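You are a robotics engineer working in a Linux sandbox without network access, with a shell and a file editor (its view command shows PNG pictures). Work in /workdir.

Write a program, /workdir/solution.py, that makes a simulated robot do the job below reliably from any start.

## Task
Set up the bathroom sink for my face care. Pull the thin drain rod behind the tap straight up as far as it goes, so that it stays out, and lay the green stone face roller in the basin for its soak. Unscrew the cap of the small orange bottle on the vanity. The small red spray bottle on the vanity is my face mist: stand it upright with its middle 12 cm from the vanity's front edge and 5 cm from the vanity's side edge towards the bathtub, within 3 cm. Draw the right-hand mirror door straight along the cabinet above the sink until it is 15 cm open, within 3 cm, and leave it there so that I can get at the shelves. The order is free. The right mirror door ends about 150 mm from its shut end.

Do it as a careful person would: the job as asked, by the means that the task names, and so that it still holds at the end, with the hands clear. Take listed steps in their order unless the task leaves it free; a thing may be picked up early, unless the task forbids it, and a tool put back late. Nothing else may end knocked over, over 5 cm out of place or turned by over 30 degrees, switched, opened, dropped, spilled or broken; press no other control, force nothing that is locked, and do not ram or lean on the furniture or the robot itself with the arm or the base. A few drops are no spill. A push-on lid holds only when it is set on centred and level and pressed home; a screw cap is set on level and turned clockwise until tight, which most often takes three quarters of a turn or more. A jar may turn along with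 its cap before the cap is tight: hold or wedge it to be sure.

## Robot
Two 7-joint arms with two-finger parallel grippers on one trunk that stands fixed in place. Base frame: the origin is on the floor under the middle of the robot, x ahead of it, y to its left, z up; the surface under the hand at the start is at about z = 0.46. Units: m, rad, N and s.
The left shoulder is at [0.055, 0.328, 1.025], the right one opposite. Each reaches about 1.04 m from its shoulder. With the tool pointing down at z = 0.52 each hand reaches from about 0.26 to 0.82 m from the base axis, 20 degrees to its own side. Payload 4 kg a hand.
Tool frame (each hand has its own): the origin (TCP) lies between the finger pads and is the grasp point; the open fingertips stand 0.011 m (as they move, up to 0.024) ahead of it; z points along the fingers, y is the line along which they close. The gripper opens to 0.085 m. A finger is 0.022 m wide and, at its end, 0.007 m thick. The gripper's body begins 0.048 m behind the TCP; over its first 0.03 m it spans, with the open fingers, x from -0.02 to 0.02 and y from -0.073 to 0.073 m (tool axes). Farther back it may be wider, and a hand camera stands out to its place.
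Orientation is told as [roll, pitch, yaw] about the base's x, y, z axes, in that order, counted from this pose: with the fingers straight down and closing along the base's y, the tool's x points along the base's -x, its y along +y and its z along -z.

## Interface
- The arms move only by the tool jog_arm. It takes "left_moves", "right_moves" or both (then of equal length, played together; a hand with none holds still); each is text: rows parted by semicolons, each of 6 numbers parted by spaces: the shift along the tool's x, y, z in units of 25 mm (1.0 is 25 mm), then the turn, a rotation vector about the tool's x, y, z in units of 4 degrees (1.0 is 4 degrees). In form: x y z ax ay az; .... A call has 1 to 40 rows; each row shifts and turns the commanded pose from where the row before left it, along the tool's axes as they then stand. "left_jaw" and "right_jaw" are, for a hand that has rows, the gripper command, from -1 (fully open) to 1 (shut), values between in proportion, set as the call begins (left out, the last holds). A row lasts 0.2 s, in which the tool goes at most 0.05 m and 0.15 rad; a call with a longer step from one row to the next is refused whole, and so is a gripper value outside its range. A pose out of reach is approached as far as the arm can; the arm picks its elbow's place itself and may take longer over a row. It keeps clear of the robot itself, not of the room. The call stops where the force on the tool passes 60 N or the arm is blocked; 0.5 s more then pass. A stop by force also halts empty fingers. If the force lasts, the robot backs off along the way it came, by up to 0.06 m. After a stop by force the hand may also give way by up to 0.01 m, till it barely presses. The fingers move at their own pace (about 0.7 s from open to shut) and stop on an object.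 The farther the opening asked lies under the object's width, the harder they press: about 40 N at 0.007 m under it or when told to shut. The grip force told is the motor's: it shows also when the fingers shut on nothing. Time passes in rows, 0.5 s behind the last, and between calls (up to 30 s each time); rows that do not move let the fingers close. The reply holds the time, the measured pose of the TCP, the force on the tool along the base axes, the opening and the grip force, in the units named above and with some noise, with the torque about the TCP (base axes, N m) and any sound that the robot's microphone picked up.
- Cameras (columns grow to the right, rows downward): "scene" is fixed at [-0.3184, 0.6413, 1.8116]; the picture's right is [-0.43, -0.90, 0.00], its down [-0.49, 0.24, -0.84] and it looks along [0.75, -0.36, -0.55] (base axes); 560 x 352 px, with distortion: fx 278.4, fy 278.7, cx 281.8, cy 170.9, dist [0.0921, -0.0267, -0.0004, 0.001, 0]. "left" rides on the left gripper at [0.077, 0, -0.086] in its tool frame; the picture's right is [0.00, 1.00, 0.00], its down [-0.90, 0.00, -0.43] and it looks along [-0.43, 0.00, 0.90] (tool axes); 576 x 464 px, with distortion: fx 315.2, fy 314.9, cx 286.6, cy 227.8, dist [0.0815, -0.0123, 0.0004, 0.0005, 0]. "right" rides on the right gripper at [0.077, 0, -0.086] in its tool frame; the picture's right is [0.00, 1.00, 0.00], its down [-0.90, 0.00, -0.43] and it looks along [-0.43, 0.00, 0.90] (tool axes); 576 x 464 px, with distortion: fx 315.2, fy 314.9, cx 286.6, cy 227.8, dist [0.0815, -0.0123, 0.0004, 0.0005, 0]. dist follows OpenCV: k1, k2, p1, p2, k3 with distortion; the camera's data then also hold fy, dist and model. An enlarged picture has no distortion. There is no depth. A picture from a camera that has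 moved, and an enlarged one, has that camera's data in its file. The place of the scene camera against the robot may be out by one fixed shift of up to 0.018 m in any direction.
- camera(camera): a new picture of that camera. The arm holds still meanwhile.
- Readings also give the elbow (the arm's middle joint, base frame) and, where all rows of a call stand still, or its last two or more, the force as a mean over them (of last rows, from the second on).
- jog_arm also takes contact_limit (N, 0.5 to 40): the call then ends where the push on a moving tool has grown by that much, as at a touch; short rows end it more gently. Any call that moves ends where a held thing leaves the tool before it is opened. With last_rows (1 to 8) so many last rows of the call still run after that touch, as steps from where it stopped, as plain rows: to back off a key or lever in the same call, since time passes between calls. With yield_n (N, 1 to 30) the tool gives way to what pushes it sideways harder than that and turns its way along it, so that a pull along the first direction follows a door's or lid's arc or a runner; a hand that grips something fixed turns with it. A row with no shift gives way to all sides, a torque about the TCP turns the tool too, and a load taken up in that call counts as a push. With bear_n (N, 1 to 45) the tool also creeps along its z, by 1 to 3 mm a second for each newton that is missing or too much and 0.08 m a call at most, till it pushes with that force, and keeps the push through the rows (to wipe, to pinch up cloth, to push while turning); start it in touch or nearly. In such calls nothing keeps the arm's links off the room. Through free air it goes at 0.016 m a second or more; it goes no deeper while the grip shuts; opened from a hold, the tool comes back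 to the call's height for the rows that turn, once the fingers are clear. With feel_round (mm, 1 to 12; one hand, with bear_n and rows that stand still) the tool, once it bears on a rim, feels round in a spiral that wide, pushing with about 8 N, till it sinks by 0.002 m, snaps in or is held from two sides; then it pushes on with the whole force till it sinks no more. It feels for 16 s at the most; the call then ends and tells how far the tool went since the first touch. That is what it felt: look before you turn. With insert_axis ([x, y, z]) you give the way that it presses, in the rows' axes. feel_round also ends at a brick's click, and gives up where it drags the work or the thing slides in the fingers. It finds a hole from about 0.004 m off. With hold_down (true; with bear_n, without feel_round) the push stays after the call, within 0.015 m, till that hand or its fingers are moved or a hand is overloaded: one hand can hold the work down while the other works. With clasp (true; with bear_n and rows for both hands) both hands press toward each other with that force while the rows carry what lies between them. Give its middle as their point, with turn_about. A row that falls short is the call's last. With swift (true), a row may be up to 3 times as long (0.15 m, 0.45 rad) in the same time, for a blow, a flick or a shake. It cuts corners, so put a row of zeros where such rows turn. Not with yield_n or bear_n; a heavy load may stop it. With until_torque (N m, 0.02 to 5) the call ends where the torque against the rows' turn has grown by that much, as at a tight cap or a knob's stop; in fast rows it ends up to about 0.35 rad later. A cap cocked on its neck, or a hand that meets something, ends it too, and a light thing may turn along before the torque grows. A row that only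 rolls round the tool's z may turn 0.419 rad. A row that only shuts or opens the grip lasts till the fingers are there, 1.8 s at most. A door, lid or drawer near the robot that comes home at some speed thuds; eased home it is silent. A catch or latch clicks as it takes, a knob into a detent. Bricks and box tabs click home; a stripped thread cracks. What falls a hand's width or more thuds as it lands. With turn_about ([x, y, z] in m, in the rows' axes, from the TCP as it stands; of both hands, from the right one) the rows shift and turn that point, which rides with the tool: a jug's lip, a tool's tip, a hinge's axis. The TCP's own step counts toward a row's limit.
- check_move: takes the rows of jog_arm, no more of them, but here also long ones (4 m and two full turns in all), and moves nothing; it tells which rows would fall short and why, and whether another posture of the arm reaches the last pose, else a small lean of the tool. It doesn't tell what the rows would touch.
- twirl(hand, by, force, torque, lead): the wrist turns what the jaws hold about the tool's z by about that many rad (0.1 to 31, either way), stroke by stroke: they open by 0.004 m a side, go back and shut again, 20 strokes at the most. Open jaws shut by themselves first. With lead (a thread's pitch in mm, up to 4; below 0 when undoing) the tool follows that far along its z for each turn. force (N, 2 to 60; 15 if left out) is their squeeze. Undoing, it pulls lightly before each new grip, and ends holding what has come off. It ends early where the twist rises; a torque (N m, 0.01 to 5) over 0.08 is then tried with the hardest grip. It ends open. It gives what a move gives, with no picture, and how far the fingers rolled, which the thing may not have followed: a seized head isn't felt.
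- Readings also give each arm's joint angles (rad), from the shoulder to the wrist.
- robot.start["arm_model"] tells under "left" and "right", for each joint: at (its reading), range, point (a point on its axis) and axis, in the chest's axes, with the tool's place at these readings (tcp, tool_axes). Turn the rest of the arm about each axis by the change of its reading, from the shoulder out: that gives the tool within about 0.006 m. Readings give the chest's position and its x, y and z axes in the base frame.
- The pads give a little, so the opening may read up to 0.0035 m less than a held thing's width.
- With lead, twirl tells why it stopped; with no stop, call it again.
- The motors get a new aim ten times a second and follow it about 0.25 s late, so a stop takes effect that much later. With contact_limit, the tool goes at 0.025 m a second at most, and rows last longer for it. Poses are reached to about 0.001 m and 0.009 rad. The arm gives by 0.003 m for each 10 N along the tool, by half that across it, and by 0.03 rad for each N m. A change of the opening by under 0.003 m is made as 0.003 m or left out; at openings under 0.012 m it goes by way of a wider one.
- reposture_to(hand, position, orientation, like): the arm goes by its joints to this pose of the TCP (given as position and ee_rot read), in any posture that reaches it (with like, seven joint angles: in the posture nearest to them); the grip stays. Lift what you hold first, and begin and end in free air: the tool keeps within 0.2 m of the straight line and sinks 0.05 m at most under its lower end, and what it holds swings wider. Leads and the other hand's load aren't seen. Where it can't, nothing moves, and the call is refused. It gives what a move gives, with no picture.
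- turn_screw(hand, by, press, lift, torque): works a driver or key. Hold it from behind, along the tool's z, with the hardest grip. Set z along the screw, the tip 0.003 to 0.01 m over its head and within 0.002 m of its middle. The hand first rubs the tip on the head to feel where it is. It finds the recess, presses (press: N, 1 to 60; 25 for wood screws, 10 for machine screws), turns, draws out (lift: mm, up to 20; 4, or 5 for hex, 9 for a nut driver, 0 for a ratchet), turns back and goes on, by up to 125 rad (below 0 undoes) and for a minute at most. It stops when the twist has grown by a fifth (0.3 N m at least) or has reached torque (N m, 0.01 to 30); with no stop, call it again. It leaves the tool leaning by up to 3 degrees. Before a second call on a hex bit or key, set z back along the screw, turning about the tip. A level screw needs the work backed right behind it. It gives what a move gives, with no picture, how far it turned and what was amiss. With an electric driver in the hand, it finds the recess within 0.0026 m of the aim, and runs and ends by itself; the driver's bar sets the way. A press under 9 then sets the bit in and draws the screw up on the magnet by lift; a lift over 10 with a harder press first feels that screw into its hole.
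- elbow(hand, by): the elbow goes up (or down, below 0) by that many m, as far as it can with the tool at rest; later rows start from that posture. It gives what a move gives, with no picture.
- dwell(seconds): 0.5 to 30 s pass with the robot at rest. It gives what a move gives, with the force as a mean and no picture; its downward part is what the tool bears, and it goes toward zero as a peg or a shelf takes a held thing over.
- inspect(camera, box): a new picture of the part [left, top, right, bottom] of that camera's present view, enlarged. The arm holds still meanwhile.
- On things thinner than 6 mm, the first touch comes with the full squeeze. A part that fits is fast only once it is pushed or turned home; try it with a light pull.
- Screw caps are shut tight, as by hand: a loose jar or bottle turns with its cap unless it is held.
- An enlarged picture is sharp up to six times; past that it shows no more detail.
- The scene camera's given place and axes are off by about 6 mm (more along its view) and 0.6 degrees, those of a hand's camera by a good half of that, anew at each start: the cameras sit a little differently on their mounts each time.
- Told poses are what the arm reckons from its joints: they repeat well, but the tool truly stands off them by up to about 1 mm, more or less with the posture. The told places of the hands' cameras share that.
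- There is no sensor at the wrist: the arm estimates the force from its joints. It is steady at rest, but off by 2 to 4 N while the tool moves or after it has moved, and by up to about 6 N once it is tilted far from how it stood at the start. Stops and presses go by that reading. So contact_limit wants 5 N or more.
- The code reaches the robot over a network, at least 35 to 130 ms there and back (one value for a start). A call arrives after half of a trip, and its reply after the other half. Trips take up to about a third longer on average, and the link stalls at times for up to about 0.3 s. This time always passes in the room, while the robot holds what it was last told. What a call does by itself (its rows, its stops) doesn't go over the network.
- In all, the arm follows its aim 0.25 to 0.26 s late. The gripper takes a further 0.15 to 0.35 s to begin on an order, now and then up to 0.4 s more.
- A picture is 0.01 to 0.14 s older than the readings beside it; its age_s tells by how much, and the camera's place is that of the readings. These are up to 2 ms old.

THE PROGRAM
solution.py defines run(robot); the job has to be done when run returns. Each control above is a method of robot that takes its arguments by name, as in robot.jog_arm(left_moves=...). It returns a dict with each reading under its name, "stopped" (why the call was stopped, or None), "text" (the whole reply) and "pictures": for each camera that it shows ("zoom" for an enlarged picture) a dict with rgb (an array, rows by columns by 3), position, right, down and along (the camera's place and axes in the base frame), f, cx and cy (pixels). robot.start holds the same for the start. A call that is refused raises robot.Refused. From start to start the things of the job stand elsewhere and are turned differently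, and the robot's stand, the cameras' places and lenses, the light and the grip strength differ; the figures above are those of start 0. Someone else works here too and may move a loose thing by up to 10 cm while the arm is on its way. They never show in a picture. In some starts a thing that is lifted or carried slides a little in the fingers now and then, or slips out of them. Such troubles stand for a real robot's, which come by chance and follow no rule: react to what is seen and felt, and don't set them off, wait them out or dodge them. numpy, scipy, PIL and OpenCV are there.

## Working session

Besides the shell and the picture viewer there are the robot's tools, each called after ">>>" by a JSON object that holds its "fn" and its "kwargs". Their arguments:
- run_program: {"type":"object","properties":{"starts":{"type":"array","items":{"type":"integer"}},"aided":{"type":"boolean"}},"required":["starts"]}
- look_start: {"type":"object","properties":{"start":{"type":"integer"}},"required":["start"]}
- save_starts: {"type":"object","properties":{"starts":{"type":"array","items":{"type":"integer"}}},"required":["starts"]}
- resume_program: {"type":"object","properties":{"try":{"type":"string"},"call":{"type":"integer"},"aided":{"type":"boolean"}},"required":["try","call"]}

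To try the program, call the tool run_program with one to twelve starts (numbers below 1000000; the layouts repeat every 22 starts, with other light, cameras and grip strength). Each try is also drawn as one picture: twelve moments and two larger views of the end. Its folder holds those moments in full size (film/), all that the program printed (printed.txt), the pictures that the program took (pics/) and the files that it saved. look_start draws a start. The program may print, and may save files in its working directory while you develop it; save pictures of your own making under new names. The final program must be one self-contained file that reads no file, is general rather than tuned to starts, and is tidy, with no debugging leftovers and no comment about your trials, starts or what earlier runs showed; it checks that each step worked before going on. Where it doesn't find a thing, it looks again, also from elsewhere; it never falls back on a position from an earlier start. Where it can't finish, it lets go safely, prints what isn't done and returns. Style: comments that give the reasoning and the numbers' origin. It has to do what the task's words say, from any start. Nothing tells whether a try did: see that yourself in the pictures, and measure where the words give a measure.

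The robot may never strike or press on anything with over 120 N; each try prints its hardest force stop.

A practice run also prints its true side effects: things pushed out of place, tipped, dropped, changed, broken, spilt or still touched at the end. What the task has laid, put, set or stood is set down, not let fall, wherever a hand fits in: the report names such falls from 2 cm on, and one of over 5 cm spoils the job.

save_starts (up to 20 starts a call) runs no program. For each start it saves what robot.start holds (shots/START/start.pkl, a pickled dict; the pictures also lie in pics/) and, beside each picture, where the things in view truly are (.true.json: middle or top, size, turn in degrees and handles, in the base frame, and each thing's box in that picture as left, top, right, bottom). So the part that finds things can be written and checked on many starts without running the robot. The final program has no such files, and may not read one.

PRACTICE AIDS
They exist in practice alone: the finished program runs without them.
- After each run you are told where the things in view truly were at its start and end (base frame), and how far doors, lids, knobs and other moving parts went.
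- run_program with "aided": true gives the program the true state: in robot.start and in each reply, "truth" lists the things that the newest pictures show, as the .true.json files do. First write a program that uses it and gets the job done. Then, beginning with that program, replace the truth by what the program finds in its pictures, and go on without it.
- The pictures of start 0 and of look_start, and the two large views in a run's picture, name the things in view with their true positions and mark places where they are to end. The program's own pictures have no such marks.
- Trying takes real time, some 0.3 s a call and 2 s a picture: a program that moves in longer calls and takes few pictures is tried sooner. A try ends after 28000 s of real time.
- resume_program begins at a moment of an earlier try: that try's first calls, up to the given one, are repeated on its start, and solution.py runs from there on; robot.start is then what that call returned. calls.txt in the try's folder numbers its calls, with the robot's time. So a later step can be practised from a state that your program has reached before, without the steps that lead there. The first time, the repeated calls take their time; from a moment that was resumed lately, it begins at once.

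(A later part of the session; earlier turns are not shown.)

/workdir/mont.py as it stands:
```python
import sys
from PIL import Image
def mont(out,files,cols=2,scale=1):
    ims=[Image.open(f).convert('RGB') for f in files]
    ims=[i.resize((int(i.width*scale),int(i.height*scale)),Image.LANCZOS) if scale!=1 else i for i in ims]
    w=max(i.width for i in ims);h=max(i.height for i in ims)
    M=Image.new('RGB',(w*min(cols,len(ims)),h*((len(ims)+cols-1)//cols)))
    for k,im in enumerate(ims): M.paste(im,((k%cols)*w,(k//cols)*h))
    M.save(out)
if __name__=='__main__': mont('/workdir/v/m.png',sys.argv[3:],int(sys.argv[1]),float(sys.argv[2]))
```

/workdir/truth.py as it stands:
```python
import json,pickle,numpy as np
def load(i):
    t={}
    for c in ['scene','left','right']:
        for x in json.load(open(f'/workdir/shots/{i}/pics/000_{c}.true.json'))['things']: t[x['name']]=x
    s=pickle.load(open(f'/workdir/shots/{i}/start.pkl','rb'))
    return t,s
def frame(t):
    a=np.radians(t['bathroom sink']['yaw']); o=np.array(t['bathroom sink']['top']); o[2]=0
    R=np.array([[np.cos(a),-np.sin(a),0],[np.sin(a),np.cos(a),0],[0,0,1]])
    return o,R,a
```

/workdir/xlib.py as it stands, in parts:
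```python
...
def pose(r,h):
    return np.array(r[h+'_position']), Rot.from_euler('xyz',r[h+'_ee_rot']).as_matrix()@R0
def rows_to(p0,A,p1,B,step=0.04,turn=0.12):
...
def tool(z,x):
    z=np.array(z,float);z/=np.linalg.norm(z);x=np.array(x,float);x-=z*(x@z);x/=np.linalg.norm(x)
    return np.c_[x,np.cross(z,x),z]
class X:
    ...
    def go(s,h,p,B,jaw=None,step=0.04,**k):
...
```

View /workdir/v/m.png

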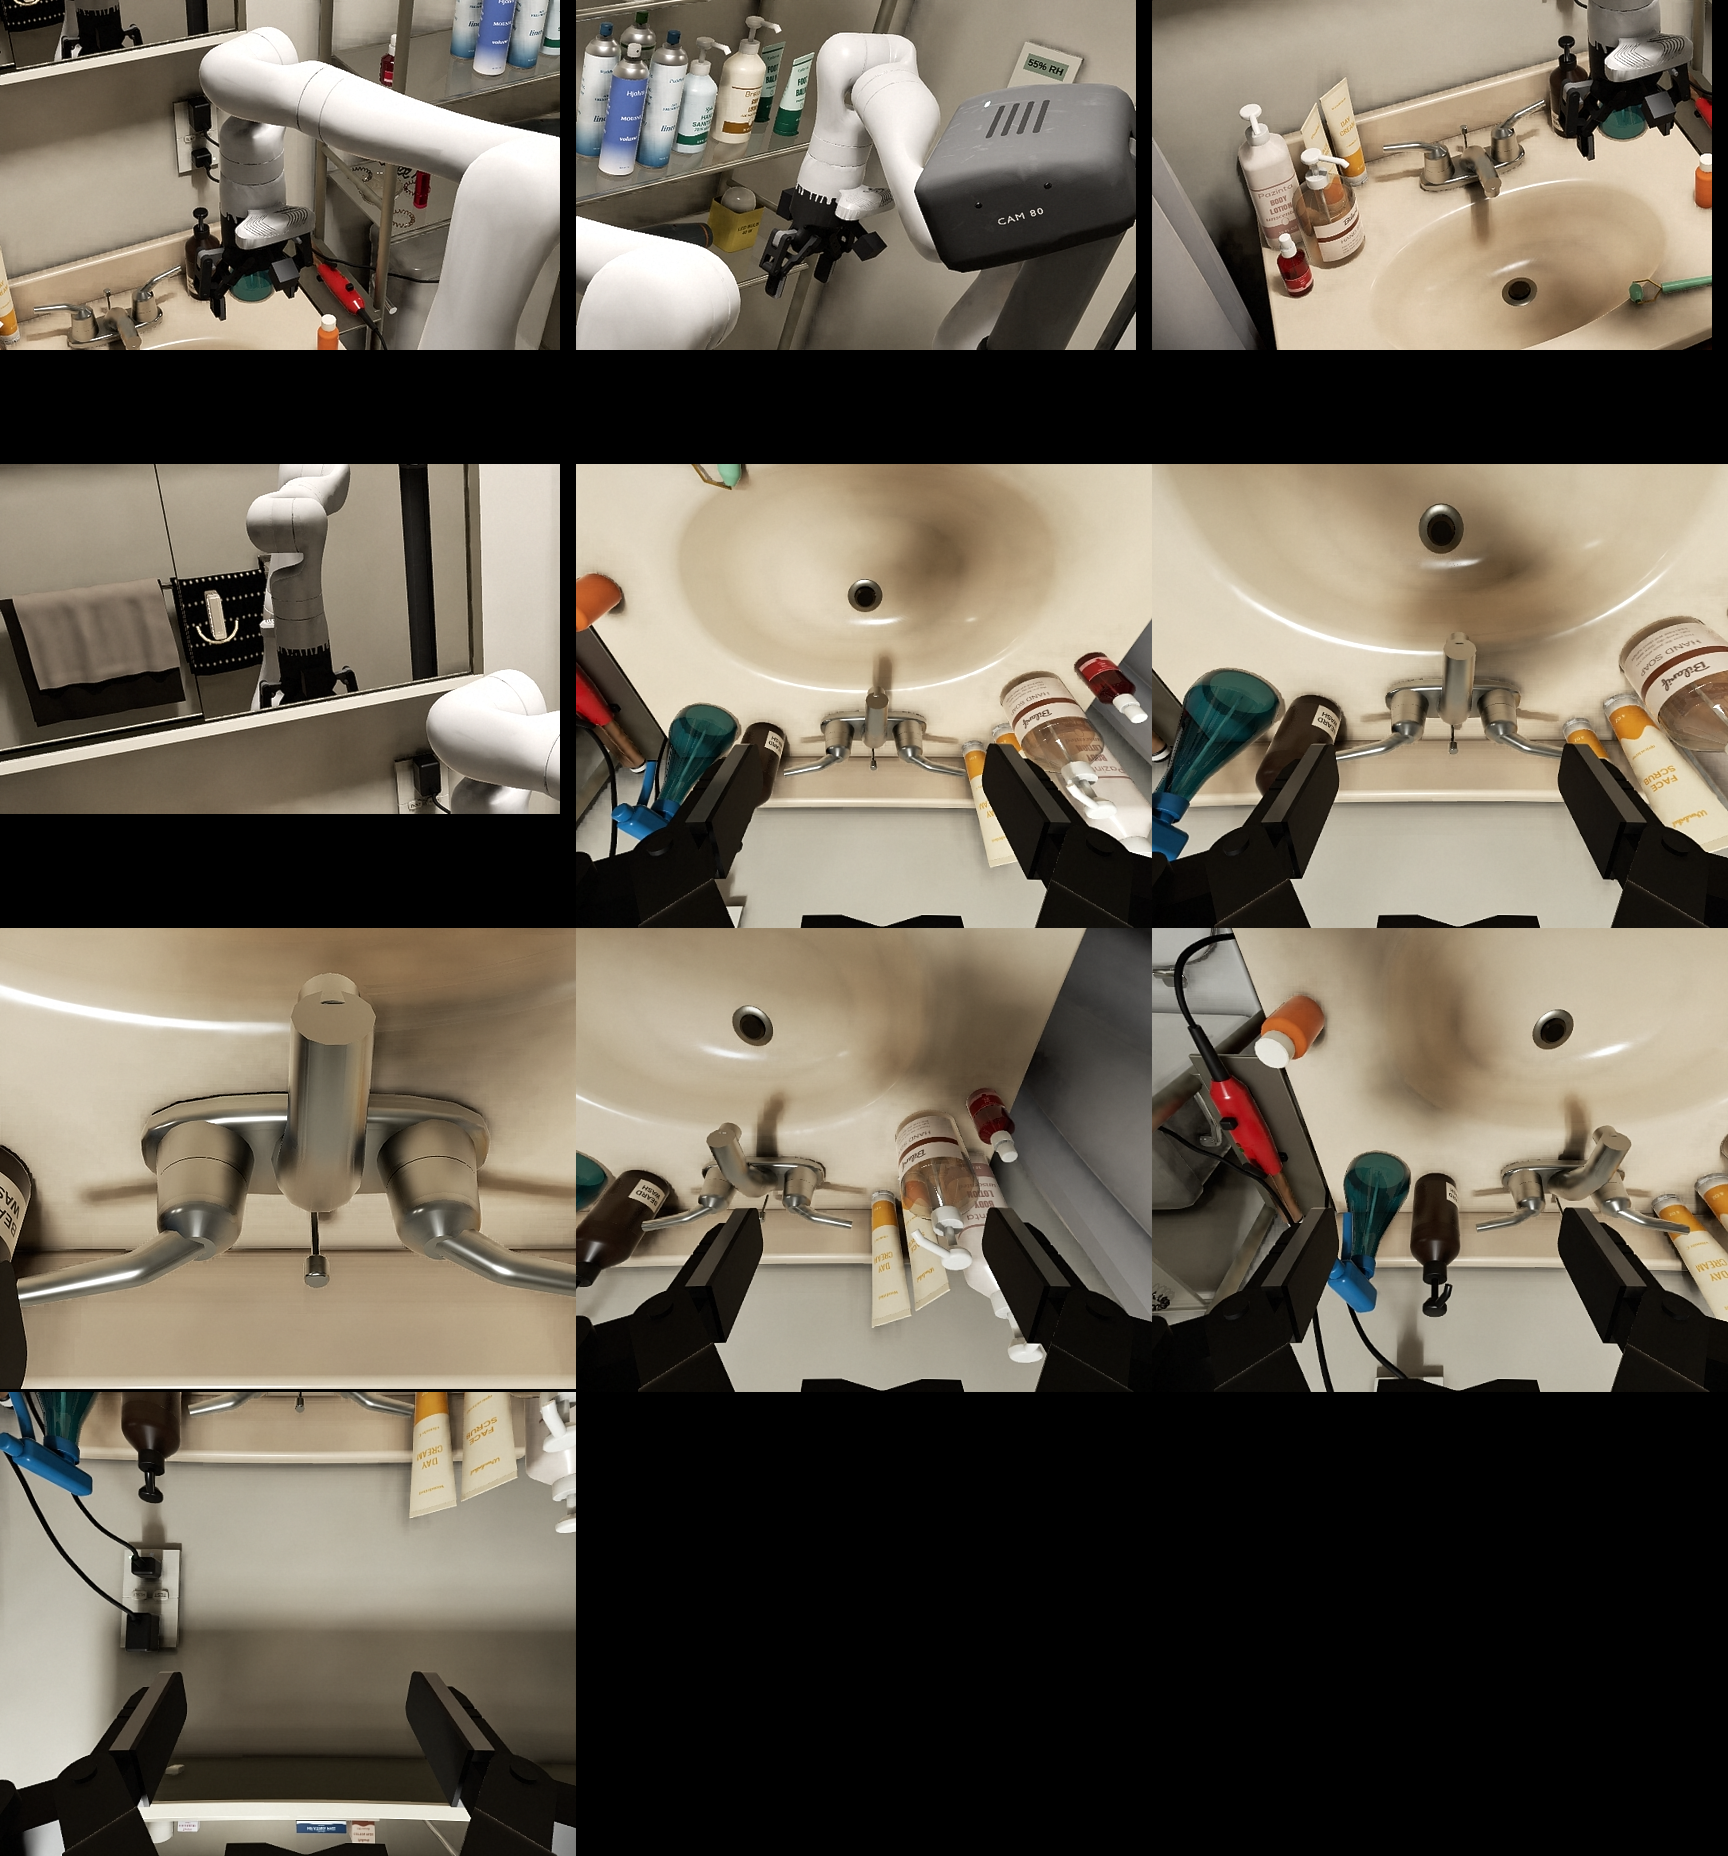

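```bash
cd /workdir; cat xlib.py > solution.py; cat >> solution.py <<'E'
def run(robot):
    x=X(robot)
    cam=lambda:robot.camera(camera='left')
    x.go('left',[-0.1,0,1.2],tool([1,0,-0.8],[-1,0,0]))
    x.go('left',[-0.05,0.063,1.40],tool([1,0,-0.2],[0,0,-1])); cam()
    x.go('left',[0.08,0.063,1.447],tool([1,0,0],[0,0,-1])); cam()
    robot.inspect(camera='left',box=[200,140,380,285])
    x.go('left',[0.08,0.02,1.447],tool([1,0.6,0],[0,0,-1])); cam()
    x.go('left',[0.07,0.063,1.447],tool([1,0,0],[0,-1,-0.01])); cam()
    robot.inspect(camera='left',box=[200,140,380,285])
    x.go('left',[0.07,0.063,1.447],tool([1,0,0],[0,0,1])); cam()
    robot.inspect(camera='left',box=[200,140,380,285])
    x.go('left',[-0.1,0.063,1.35],tool([1,0,0.0],[0,0,1])); cam()
    x.go('left',[-0.1,0.15,1.1],tool([1,0.4,-0.2],[0,0,1])); cam()
    x.go('left',[-0.05,0.2,0.93],tool([1,0.5,-0.3],[0,0,1])); cam()
    x.go('left',[0.03,-0.05,0.96],tool([1,0.4,-0.3],[0,0,1])); cam()
    x.go('left',[-0.05,-0.15,1.0],tool([1,-0.4,-0.2],[0,0,1])); cam()
    x.go('left',[-0.15,-0.2,1.2],tool([1,-0.8,-0.1],[0,0,1])); cam()
    x.go('left',[-0.15,0.25,1.2],tool([1,1,-0.1],[0,0,1])); cam()
    x.go('left',[-0.15,0.0,1.25],tool([0.6,0,-1],[1,0,1])); cam()
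E
```

```text
(no output)
```

>>> {"fn": "run_program", "kwargs": {"starts": [3], "aided": true}}

```text
start 3: the program ran to its end; ended at 32 s after 30 calls; force stops 0; side effects: faucet rod was not taken as far as it goes; picture: runs/004_start3/film.png
truly, at the start (base frame, m): pop-up drain rod middle [0.796, 0.445, 0.879], slid to -0.0 (shut 0.0, open 0.02); jade face roller middle [0.43, 0.237, 0.838], turned 90.0 degrees; bathroom sink top [0.595, 0.432, 0.706], turned 0.0 degrees; right mirror door middle [0.757, 0.369, 1.505], slid to 0.0 (shut 0.0, open 0.27); travel shower gel middle [0.5, 0.16, 0.869], turned 90.0 degrees; face mist bottle middle [0.646, 0.715, 0.87], turned -70.0 degrees; vanity far corner top [0.47, 0.705, 0.829], turned 0.0 degrees; travel shower gel cap middle [0.5, 0.16, 0.907], turned 90.0 degrees; air freshener can middle [0.676, -0.268, 1.305], turned -89.0 degrees; hand sanitizer bottle middle [0.699, -0.352, 1.283], turned -80.0 degrees; mousse can middle [0.677, -0.201, 1.3], turned -101.0 degrees; hair dryer middle [0.688, -0.386, 1.005], turned -90.0 degrees; body lotion bottle middle [0.697, -0.441, 1.293], turned -80.0 degrees; foot balm tube middle [0.674, -0.539, 1.282], turned -77.0 degrees; fuchsia lipstick cap middle [0.685, -0.1, 1.02], turned 0.0 degrees; fuchsia lipstick middle [0.685, -0.1, 0.995], turned 0.0 degrees
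truly, at the end (base frame, m): pop-up drain rod middle [0.796, 0.445, 0.879], slid to -0.0 (shut 0.0, open 0.02); jade face roller middle [0.43, 0.237, 0.838], turned 90.0 degrees; bathroom sink top [0.595, 0.432, 0.706], turned 0.0 degrees; right mirror door middle [0.757, 0.369, 1.505], slid to 0.0 (shut 0.0, open 0.27); travel shower gel middle [0.5, 0.16, 0.869], turned 90.0 degrees; face mist bottle middle [0.646, 0.715, 0.87], turned -70.0 degrees; vanity far corner top [0.47, 0.705, 0.829], turned 0.0 degrees; air freshener can middle [0.676, -0.268, 1.305], turned -89.0 degrees; hand sanitizer bottle middle [0.699, -0.352, 1.283], turned -80.0 degrees; mousse can middle [0.677, -0.201, 1.3], turned -101.0 degrees; hair dryer middle [0.688, -0.386, 1.005], turned -90.0 degrees; body lotion bottle middle [0.697, -0.441, 1.293], turned -80.0 degrees; foot balm tube middle [0.674, -0.539, 1.282], turned -77.0 degrees; fuchsia lipstick cap middle [0.685, -0.1, 1.02], turned 0.0 degrees; fuchsia lipstick middle [0.685, -0.1, 0.995], turned 0.0 degrees; hand soap pump middle [0.69, 0.653, 0.997], slid to -0.0 (shut 0.0, open 0.014)
truly, parts that move: pop-up drain rod slides from 0 (shut) to 20 (open) mm: -0 at the start, -0 to -0 on the way, -0 at the end; right mirror door slides from 0 (shut) to 270 (open) mm: 0 at the start, 0 to 0 on the way, 0 at the end; hand soap pump slides from 0 (shut) to 14 (open) mm: -0 at the start, -0 to -0 on the way, -0 at the end; beard wash pump slides from 0 (shut) to 14 (open) mm: -0 at the start, -0 to -0 on the way, -0 at the end; left mirror door slides from 0 (shut) to 270 (open) mm: 0 at the start, 0 to 0 on the way, 0 at the end; cabinet light switch turns from -12 (shut) to 12 (open) degrees: -12 at the start, -12 to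 -12 on the way, -12 at the end; body lotion pump slides from 0 (shut) to 14 (open) mm: -0 at the start, -0 to -0 on the way, -0 at the end; hot sink handle turns from 0 (shut) to 70 (open) degrees: 0 at the start, 0 to 0 on the way, 0 at the end
go left [-0.1, 0, 1.2] err [ 0.      0.0003 -0.0005] [0.0013 0.0061 0.0016] stop None q [-1.323, -0.271, -0.588, 1.909, -0.913, 0.895, -2.056] F [1.4, -0.9, 0.3] []
go left [-0.05, 0.063, 1.4] err [-0.001   0.0004  0.0011] [-0.0018 -0.0016 -0.0038] stop None q [-1.248, -0.169, -0.386, 1.656, -1.325, 0.901, -1.824] F [0.1, -1.6, -1.2] []
go left [0.08, 0.063, 1.447] err [-0.0002  0.0001  0.0004] [ 0.0004 -0.0018  0.003 ] stop None q [-1.019, 0.11, -0.593, 1.473, -1.503, 0.426, -1.58] F [0.3, -3.0, -0.6] []
go left [0.08, 0.02, 1.447] err [-0.0009  0.0008  0.0003] [ 0.0001 -0.0002 -0.0064] stop None q [-0.417, 0.12, -0.599, 1.459, -1.517, -0.717, -1.552] F [-1.3, -3.5, -1.3] []
go left [0.07, 0.063, 1.447] err [-0.0002 -0.0012 -0.0001] [-0.001  -0.0082  0.0051] stop None q [-1.604, 0.412, -1.621, 1.494, -2.885, -0.084, -1.407] F [1.0, -2.6, 0.0] []
go left [0.07, 0.063, 1.447] err [ 0.0003  0.     -0.0003] [0.0011 0.0014 0.0004] stop None q [-1.6, 0.41, -1.611, 1.478, -3.018, -0.108, -2.854] F [-0.3, -1.6, -0.2] []
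go left [-0.1, 0.063, 1.35] err [ 0.0001 -0.0003  0.0003] [0.0032 0.0021 0.0014] stop None q [-2.339, 0.665, -2.211, 2.051, -2.965, 0.035, -2.798] F [-0.2, -1.7, -0.3] []
go left [-0.1, 0.15, 1.1] err [-0.0003 -0.0004 -0.0006] [-0.006  -0.0012 -0.0004] stop None q [-1.693, 0.415, -1.199, 2.501, -3.058, 0.864, -2.796] F [-0.6, -2.0, -2.6] []
go left [-0.05, 0.2, 0.93] err [ 0.0004  0.0007 -0.0004] [ 0.0036 -0.0009 -0.0014] stop None q [-1.103, 0.908, -0.607, 2.41, -3.054, 1.312, -2.649] F [0.6, -2.5, 0.6] []
go left [0.03, -0.05, 0.96] err [-0.0681  0.2149 -0.0244] [ 0.0056 -0.0083  0.0718] stop None q [-0.62, 0.768, -0.106, 2.456, -3.072, 1.384, -3.058] F [1.0, -2.7, 0.7] []
go left [-0.05, -0.15, 1.0] err [ 0.0097  0.2456 -0.0502] [0.0007 0.0654 0.6461] stop None q [-1.101, 0.958, -0.824, 2.531, -3.074, 1.361, -2.468] F [-0.6, -2.2, -1.4] []
go left [-0.15, -0.2, 1.2] err [ 0.1098  0.2942 -0.2482] [0.0336 0.1728 0.9222] stop None q [-1.133, 0.967, -0.853, 2.527, -3.061, 1.335, -2.442] F [-1.0, -2.4, -0.6] []
go left [-0.15, 0.25, 1.2] err [ 0.1077 -0.1506 -0.2403] [-0.0876  0.1458 -0.5165] stop None q [-1.115, 0.918, -0.815, 2.532, -3.061, 1.339, -2.498] F [-0.6, -3.0, -1.2] []
go left [-0.15, 0.0, 1.25] err [-0.0004  0.0011  0.    ] [0.0026 0.0014 0.0009] stop None q [-2.334, 0.232, -2.196, 1.45, -3.037, -1.293, -2.967] F [-0.7, -1.1, 0.2] []
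```

```bash
cd /workdir; ls runs/004_start3/pics/*.png | grep -v 000_ | xargs -n1 basename | tr '\n' ' '; python3 mont.py 3 1 $(ls runs/004_start3/pics/*.png | grep -v 000_ | grep -v -E '02[468]_')
```

```text
003_left.png 006_left.png 007_zoom.png 009_left.png 012_left.png 013_zoom.png 015_left.png 016_zoom.png 019_left.png 021_left.png 023_left.png 026_left.png 028_left.png 030_left.png 032_left.png 035_left.png 
```

View /workdir/v/m.png

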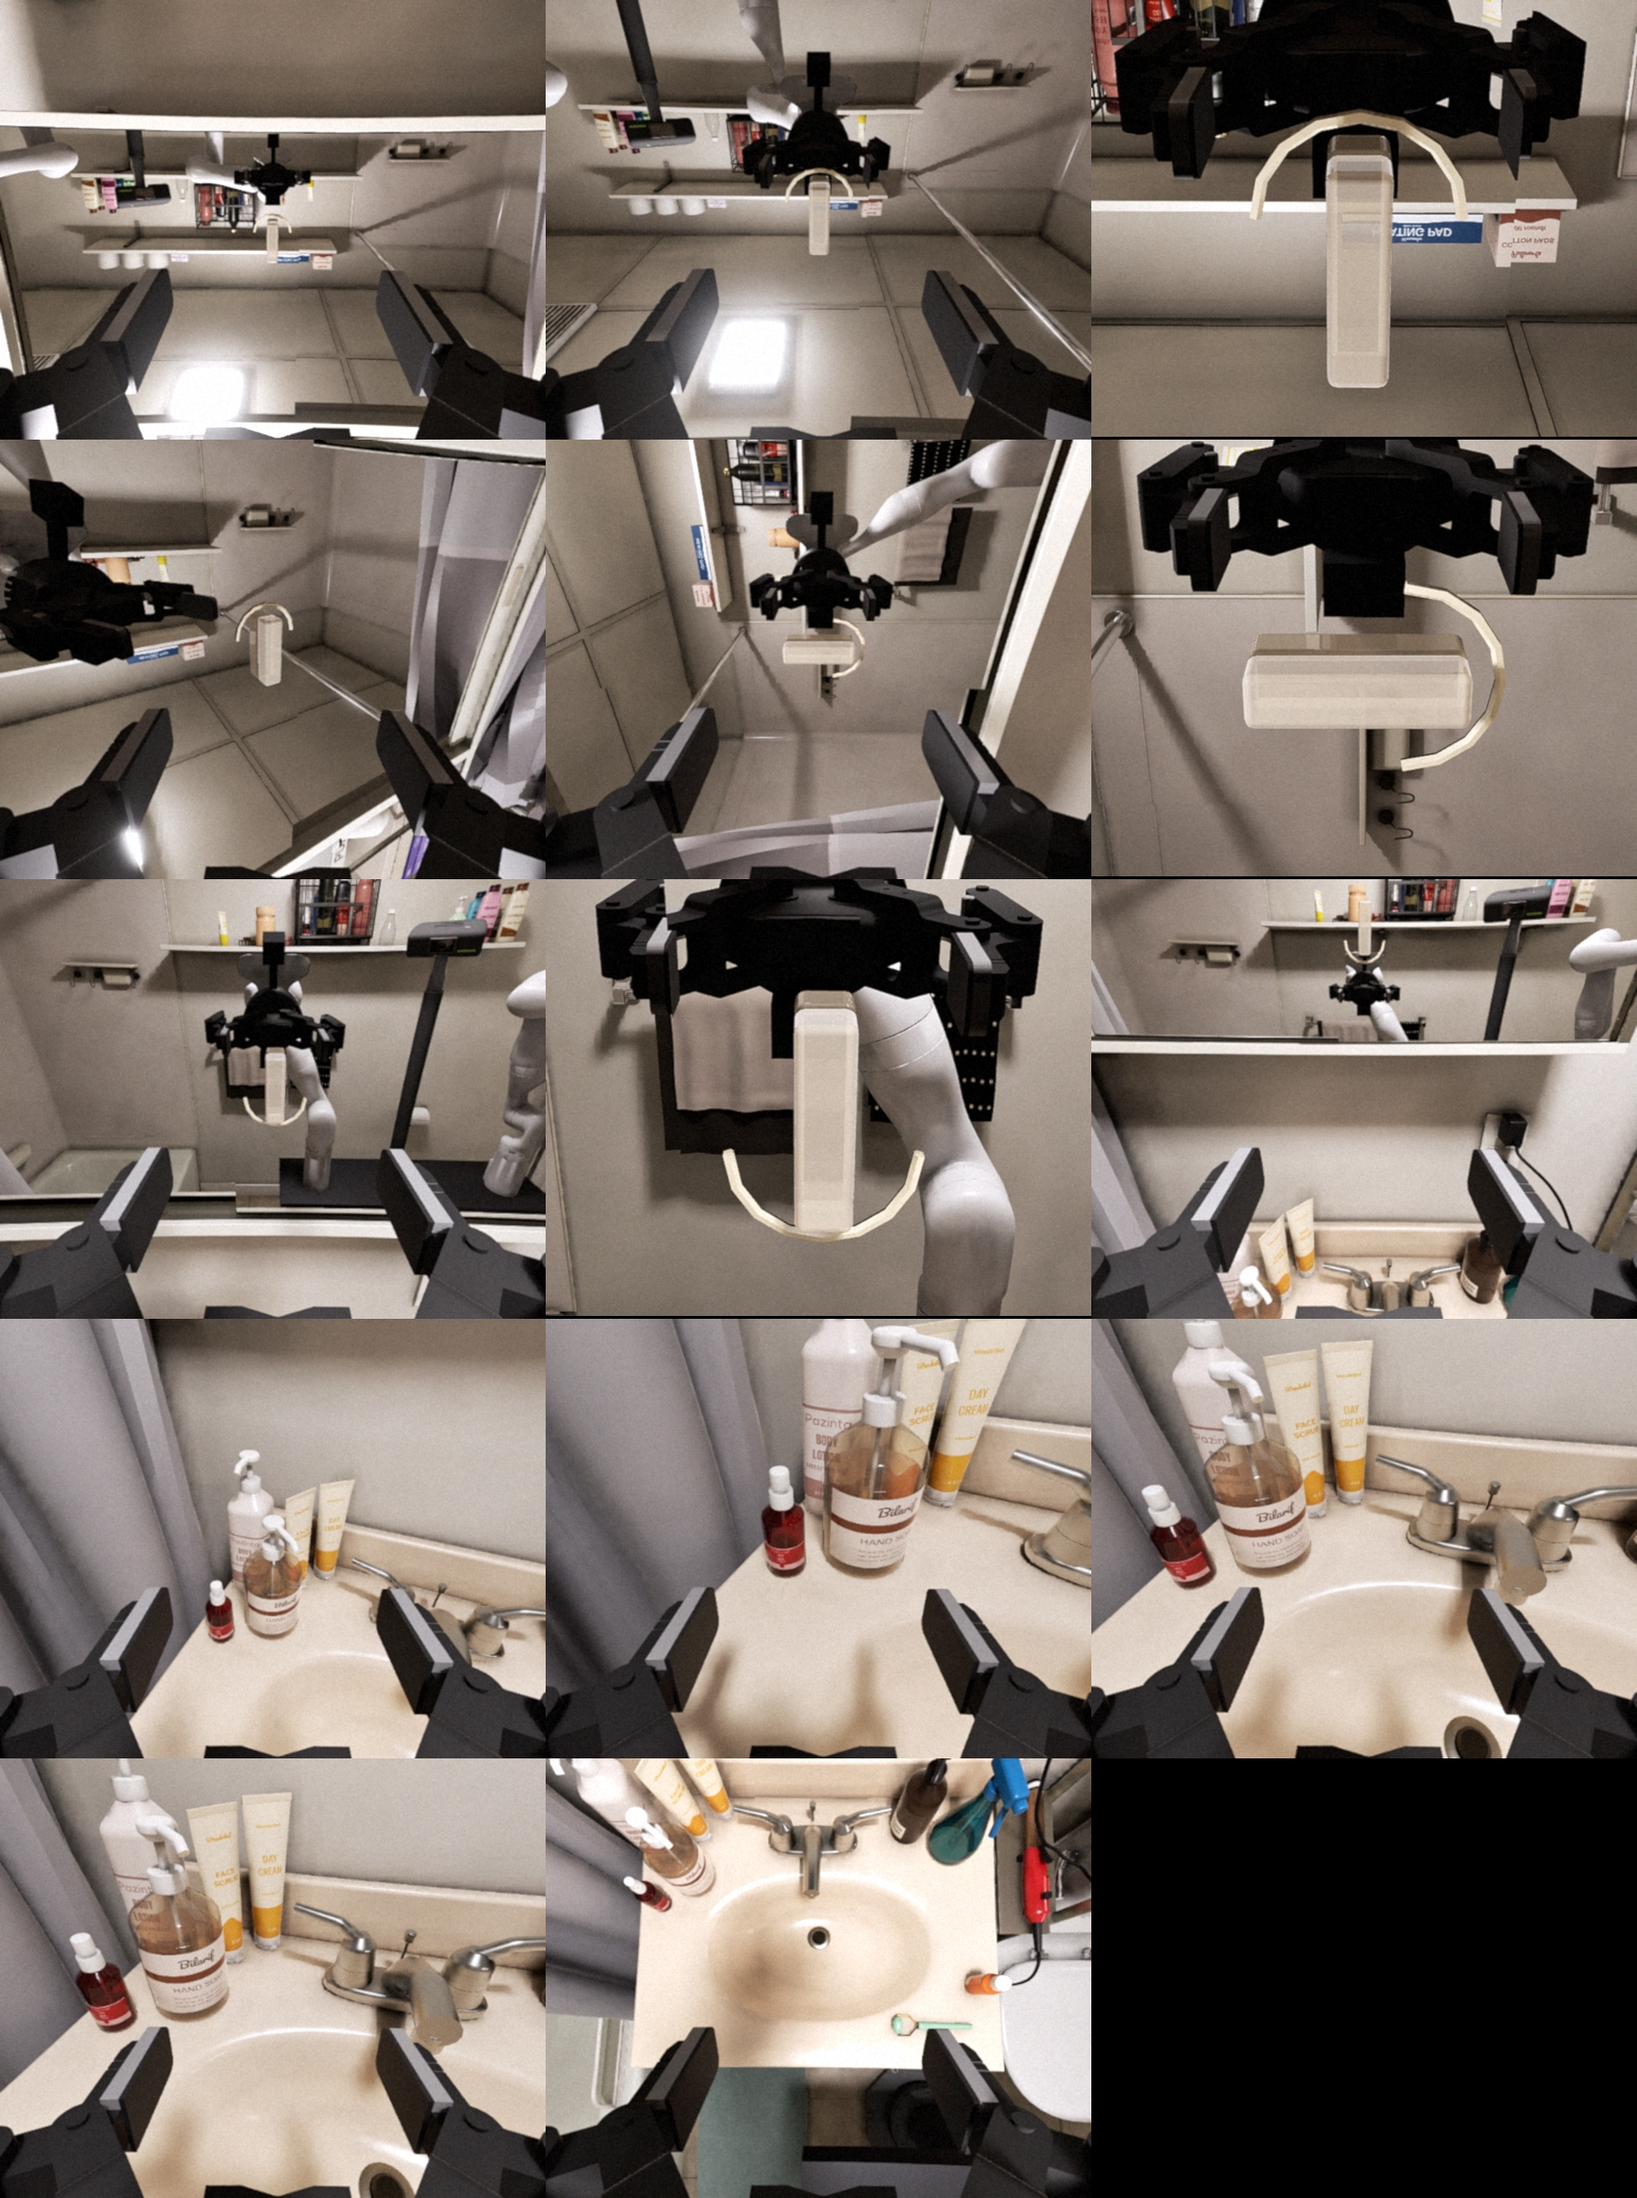

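```bash
cd /workdir; cat > geo.py <<'E'
import numpy as np, json, cv2, re
from PIL import Image
from truth import load,frame
np.set_printoptions(precision=4,suppress=True,linewidth=200)
def pic(path,start=None):
    """picture with camera in vanity frame (if start given)"""
    d=json.load(open(path[:-4]+'.json')); d['rgb']=np.array(Image.open(path).convert('RGB'))
    for k in ['position','right','down','along']: d[k]=np.array(d[k],float)
    if start is None:
        m=re.search(r'start(\d+)',path) or re.search(r'shots/(\d+)',path); start=int(m.group(1))
    if start is not False:
        o,R,a=frame(load(start%22)[0])
        d['position']=R.T@(d['position']-o)
        for k in ['right','down','along']: d[k]=R.T@d[k]
    return d
def KD(d): return np.array([[d['f'],0,d['cx']],[0,d.get('fy',d['f']),d['cy']],[0,0,1]]),np.array(d.get('dist',[0]*5),float)
def proj(d,P):
    P=np.asarray(P,float);Q=(P-d['position'])@np.c_[d['right'],d['down'],d['along']]
    x,y=Q[...,0]/Q[...,2],Q[...,1]/Q[...,2];K,D=KD(d);r=x*x+y*y;g=1+D[0]*r+D[1]*r*r
    u=x*g+2*D[2]*x*y+D[3]*(r+2*x*x);v=y*g+D[2]*(r+2*y*y)+2*D[3]*x*y
    bad=(Q[...,2]<0.01)|(r>2.2)
    return np.where(bad[...,None],-1e4,np.stack([K[0,0]*u+K[0,2],K[1,1]*v+K[1,2]],-1))
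def ray(d,px):
    K,D=KD(d);x,y=cv2.undistortPoints(np.array([[px]],float),K,D)[0,0]
    v=x*d['right']+y*d['down']+d['along'];return v/np.linalg.norm(v)
def on(d,px,axis,val):
    v=ray(d,px);return d['position']+v*(val-d['position'][axis])/v[axis]
def tri(*obs):
    A=np.zeros((3,3));b=np.zeros(3)
    for d,px in obs:
        v=ray(d,px);M=np.eye(3)-np.outer(v,v);A+=M;b+=M@d['position']
    p=np.linalg.solve(A,b);return p,[round(float(np.linalg.norm(proj(d,p)-px)),1) for d,px in obs]
def ortho(d,axis,val,ra,rb,res,grid=0.05):
    """rows: ra (first free axis, or z) descending; cols: rb descending"""
    a=np.arange(ra[1],ra[0],-res);b=np.arange(rb[1],rb[0],-res);A,B=np.meshgrid(a,b,indexing='ij');C=np.full_like(A,val)
    P={2:np.stack([A,B,C],-1),0:np.stack([C,B,A],-1),1:np.stack([B,C,A],-1)}[axis]
    m=proj(d,P).astype(np.float32);im=cv2.remap(d['rgb'],m[...,0],m[...,1],cv2.INTER_CUBIC)
    if grid:
        ov=im.copy()
        for g in np.arange(np.ceil(ra[0]/grid),ra[1]/grid)*grid:
            y=int(round((ra[1]-g)/res));cv2.line(ov,(0,y),(9999,y),(0,0,255),1);cv2.putText(im,f'{g:.2f}',(2,y-2),0,0.4,(255,0,255));cv2.putText(ov,f'{g:.2f}',(2,y-2),0,0.4,(255,0,255))
        for g in np.arange(np.ceil(rb[0]/grid),rb[1]/grid)*grid:
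            x=int(round((rb[1]-g)/res));cv2.line(ov,(x,0),(x,9999),(0,0,255),1);cv2.putText(im,f'{g:.2f}',(x+2,12),0,0.4,(255,0,255));cv2.putText(ov,f'{g:.2f}',(x+2,12),0,0.4,(255,0,255))
        im=cv2.addWeighted(im,.7,ov,.3,0)
    return im
def show(ims,cols=2,out='/workdir/v/m.png'):
    w=max(i.shape[1] for i in ims);h=max(i.shape[0] for i in ims)
    M=Image.new('RGB',(w*min(cols,len(ims)),h*((len(ims)+cols-1)//cols)))
    for k,im in enumerate(ims): M.paste(Image.fromarray(im),((k%cols)*w,(k//cols)*h))
    M.save(out)
E
python3 -c "
from geo import *
a=pic('runs/004_start3/pics/035_left.png');b=pic('shots/0/pics/000_left.png')
c=pic('runs/004_start3/pics/026_left.png');e=pic('runs/004_start3/pics/021_left.png')
show([ortho(a,2,.829,(-.3,.35),(-.45,.4),.001),ortho(b,2,.829,(-.3,.35),(-.45,.4),.001),ortho(pic('shots/0/pics/000_scene.png'),0,.155,(0.8,2.0),(-1.1,.6),.002,.1),ortho(pic('shots/17/pics/000_scene.png'),0,.155,(0.8,2.0),(-1.1,.6),.002,.1)])
"
```

```text
(no output)
```

View /workdir/v/m.png

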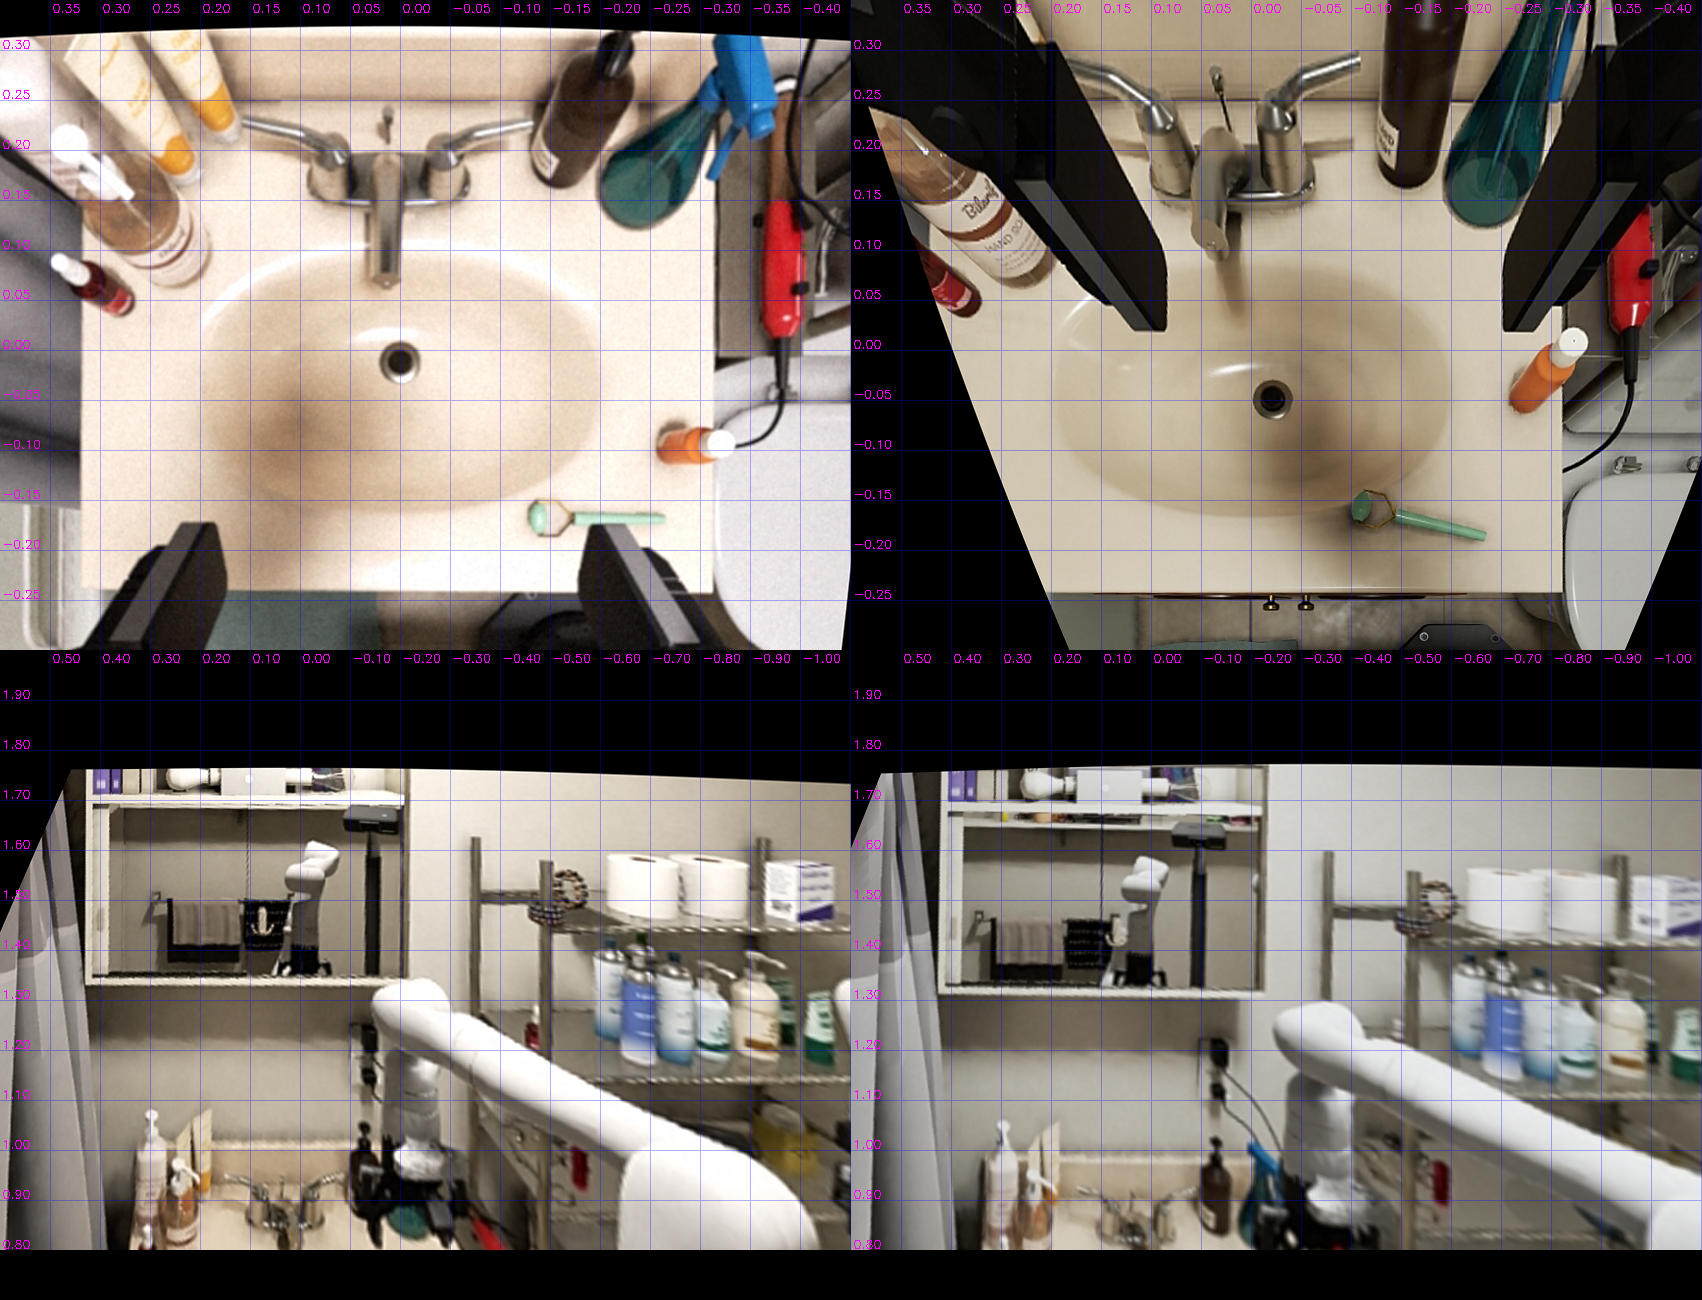

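```bash
cd /workdir; python3 -c "
from geo import *
S=lambda i:pic(f'shots/{i}/pics/000_scene.png')
B=lambda i:pic(f'shots/{i}/pics/000_scene.png',False)
show([ortho(S(15),1,.45,(0.5,1.9),(-.6,.4),.0025,.1),ortho(S(16),1,.45,(0.5,1.9),(-.6,.4),.0025,.1),ortho(S(9),1,.45,(0.5,1.9),(-.6,.4),.0025,.1),ortho(S(0),2,1.0,(-.8,.6),(-.2,.8),.0025,.1),
ortho(B(18),2,.735,(-.6,.6),(-.6,.6),.003,.1),ortho(B(3),2,.735,(-.6,.6),(-.6,.6),.003,.1),ortho(B(15),0,0,(.5,1.9),(-.5,.5),.0025,.1),ortho(B(11),1,0,(.5,1.9),(-.5,.5),.0025,.1)],4)
"
```

```text
(no output)
```

View /workdir/v/m.png

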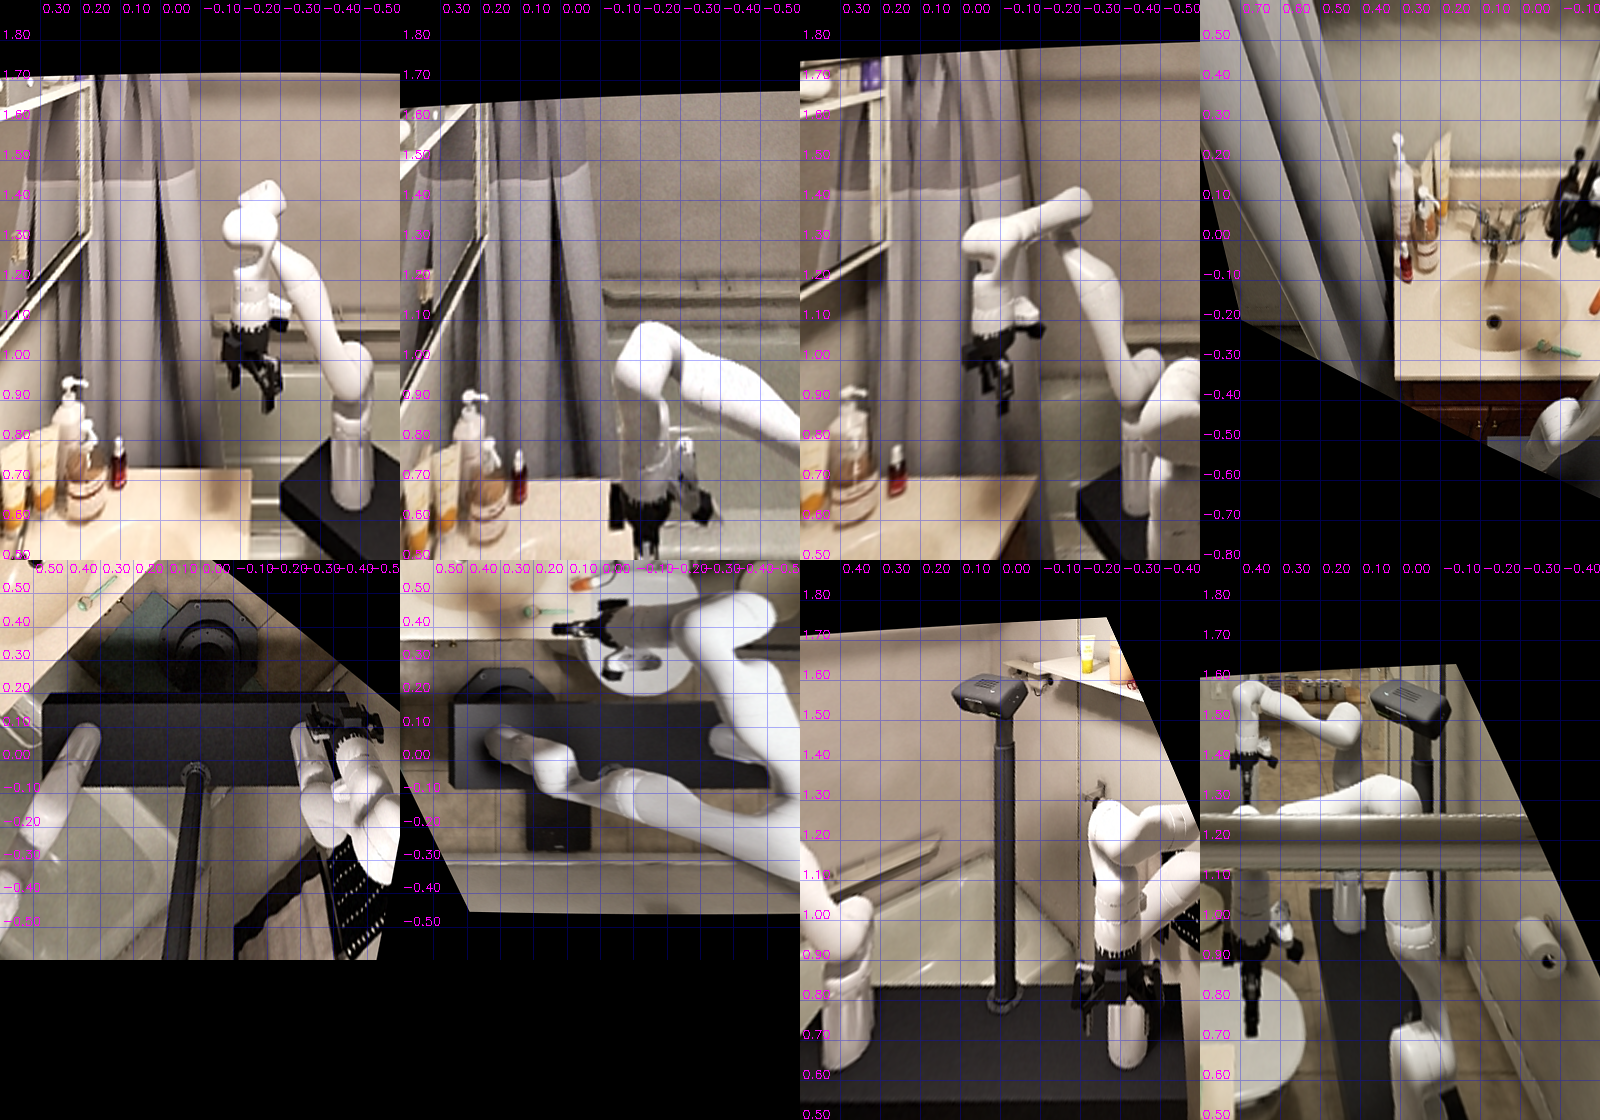

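```bash
cd /workdir; python3 -c "
from geo import *
S=lambda i:pic(f'shots/{i}/pics/000_scene.png')
for i in range(22): print(i,S(i)['position'],end='; ')
P=lambda r,n:pic(f'runs/{r}/pics/{n}.png')
a=P('003_start0','012_left');b=P('003_start0','014_left');c=P('003_start0','008_left');z=P('003_start0','009_zoom')
print()
print('spout tip',tri((a,(146,207)),(b,(458,208)),(c,(308,183))))
print('lever L end',tri((a,(68,296)),(b,(325,298))))
print('lever R end',tri((a,(276,295)),(b,(540,301))))
print('handle L top',tri((a,(130,280)),(b,(375,283)),(z,(190,302))))
print('handle R top',tri((a,(223,275)),(z,(437,305))))
print('knob top',on(z,(316,352),0,.201),on(z,(316,330),0,.201),on(z,(304,345),0,.201),on(z,(329,345),0,.201))
print('splash top',on(a,(250,335),0,.25),on(b,(300,335),0,.25))
print('beard',on(b,(283,381),0,.195),'spray',on(b,(205,375),0,.15))
show([ortho(S(3),2,1.0,(-.6,.4),(0,.9),.002,.1),ortho(S(8),2,1.0,(-.6,.4),(0,.9),.002,.1),ortho(S(7),0,-1.15,(.6,2),(-.2,1.4),.003,.1),ortho(S(18),0,-1.15,(.6,2),(-.2,1.4),.003,.1),ortho(S(4),0,-1.15,(.6,2),(-1.2,.6),.003,.1),ortho(S(15),0,-1.15,(.6,2),(-.2,1.4),.003,.1)],3)
"
```

```text
0 [-0.8634  0.2093  1.8116]; 1 [-0.6689 -0.7561  1.8004]; 2 [-0.4314  0.8963  2.0194]; 3 [-0.2404  0.4491  2.0346]; 4 [-0.3616  0.9723  1.7353]; 5 [-0.5653 -0.7266  1.9374]; 6 [-0.5462 -0.7521  1.9285]; 7 [-0.3041 -0.909   1.7458]; 8 [-0.7765  0.4153  1.7448]; 9 [-0.8875 -1.0462  1.944 ]; 10 [-0.2944 -0.7048  1.9909]; 11 [-0.2452  0.8925  2.0841]; 12 [-0.6369 -0.6154  1.9652]; 13 [-0.4441  0.67    1.7162]; 14 [-0.0029 -0.4632  2.0287]; 15 [-0.2768 -0.8506  1.8644]; 16 [-0.1998 -0.8598  2.0744]; 17 [-0.853   0.3127  1.757 ]; 18 [-0.164  -0.6557  2.0587]; 19 [-0.6842  0.4991  1.7366]; 20 [-0.4553  0.63    1.7476]; 21 [-0.9502  0.4692  2.1006];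 
spout tip (array([0.046 , 0.0149, 0.8978]), [1.1, 1.4, 2.4])
lever L end (array([ 0.1699, -0.1053,  0.9123]), [0.8, 0.8])
lever R end (array([0.1661, 0.138 , 0.916 ]), [0.9, 0.9])
handle L top (array([ 0.1652, -0.0406,  0.8912]), [1.1, 2.2, 9.2])
handle R top (array([0.1762, 0.068 , 0.8781]), [1.1, 3.4])
knob top [0.201  0.0152 0.8863] [0.201  0.0157 0.8738] [0.201  0.0099 0.8824] [0.201  0.0213 0.8825]
splash top [0.25   0.1015 0.9194] [ 0.25   -0.1337  0.9162]
beard [ 0.195  -0.1559  0.9983] spray [ 0.15   -0.2272  1.0108]
```

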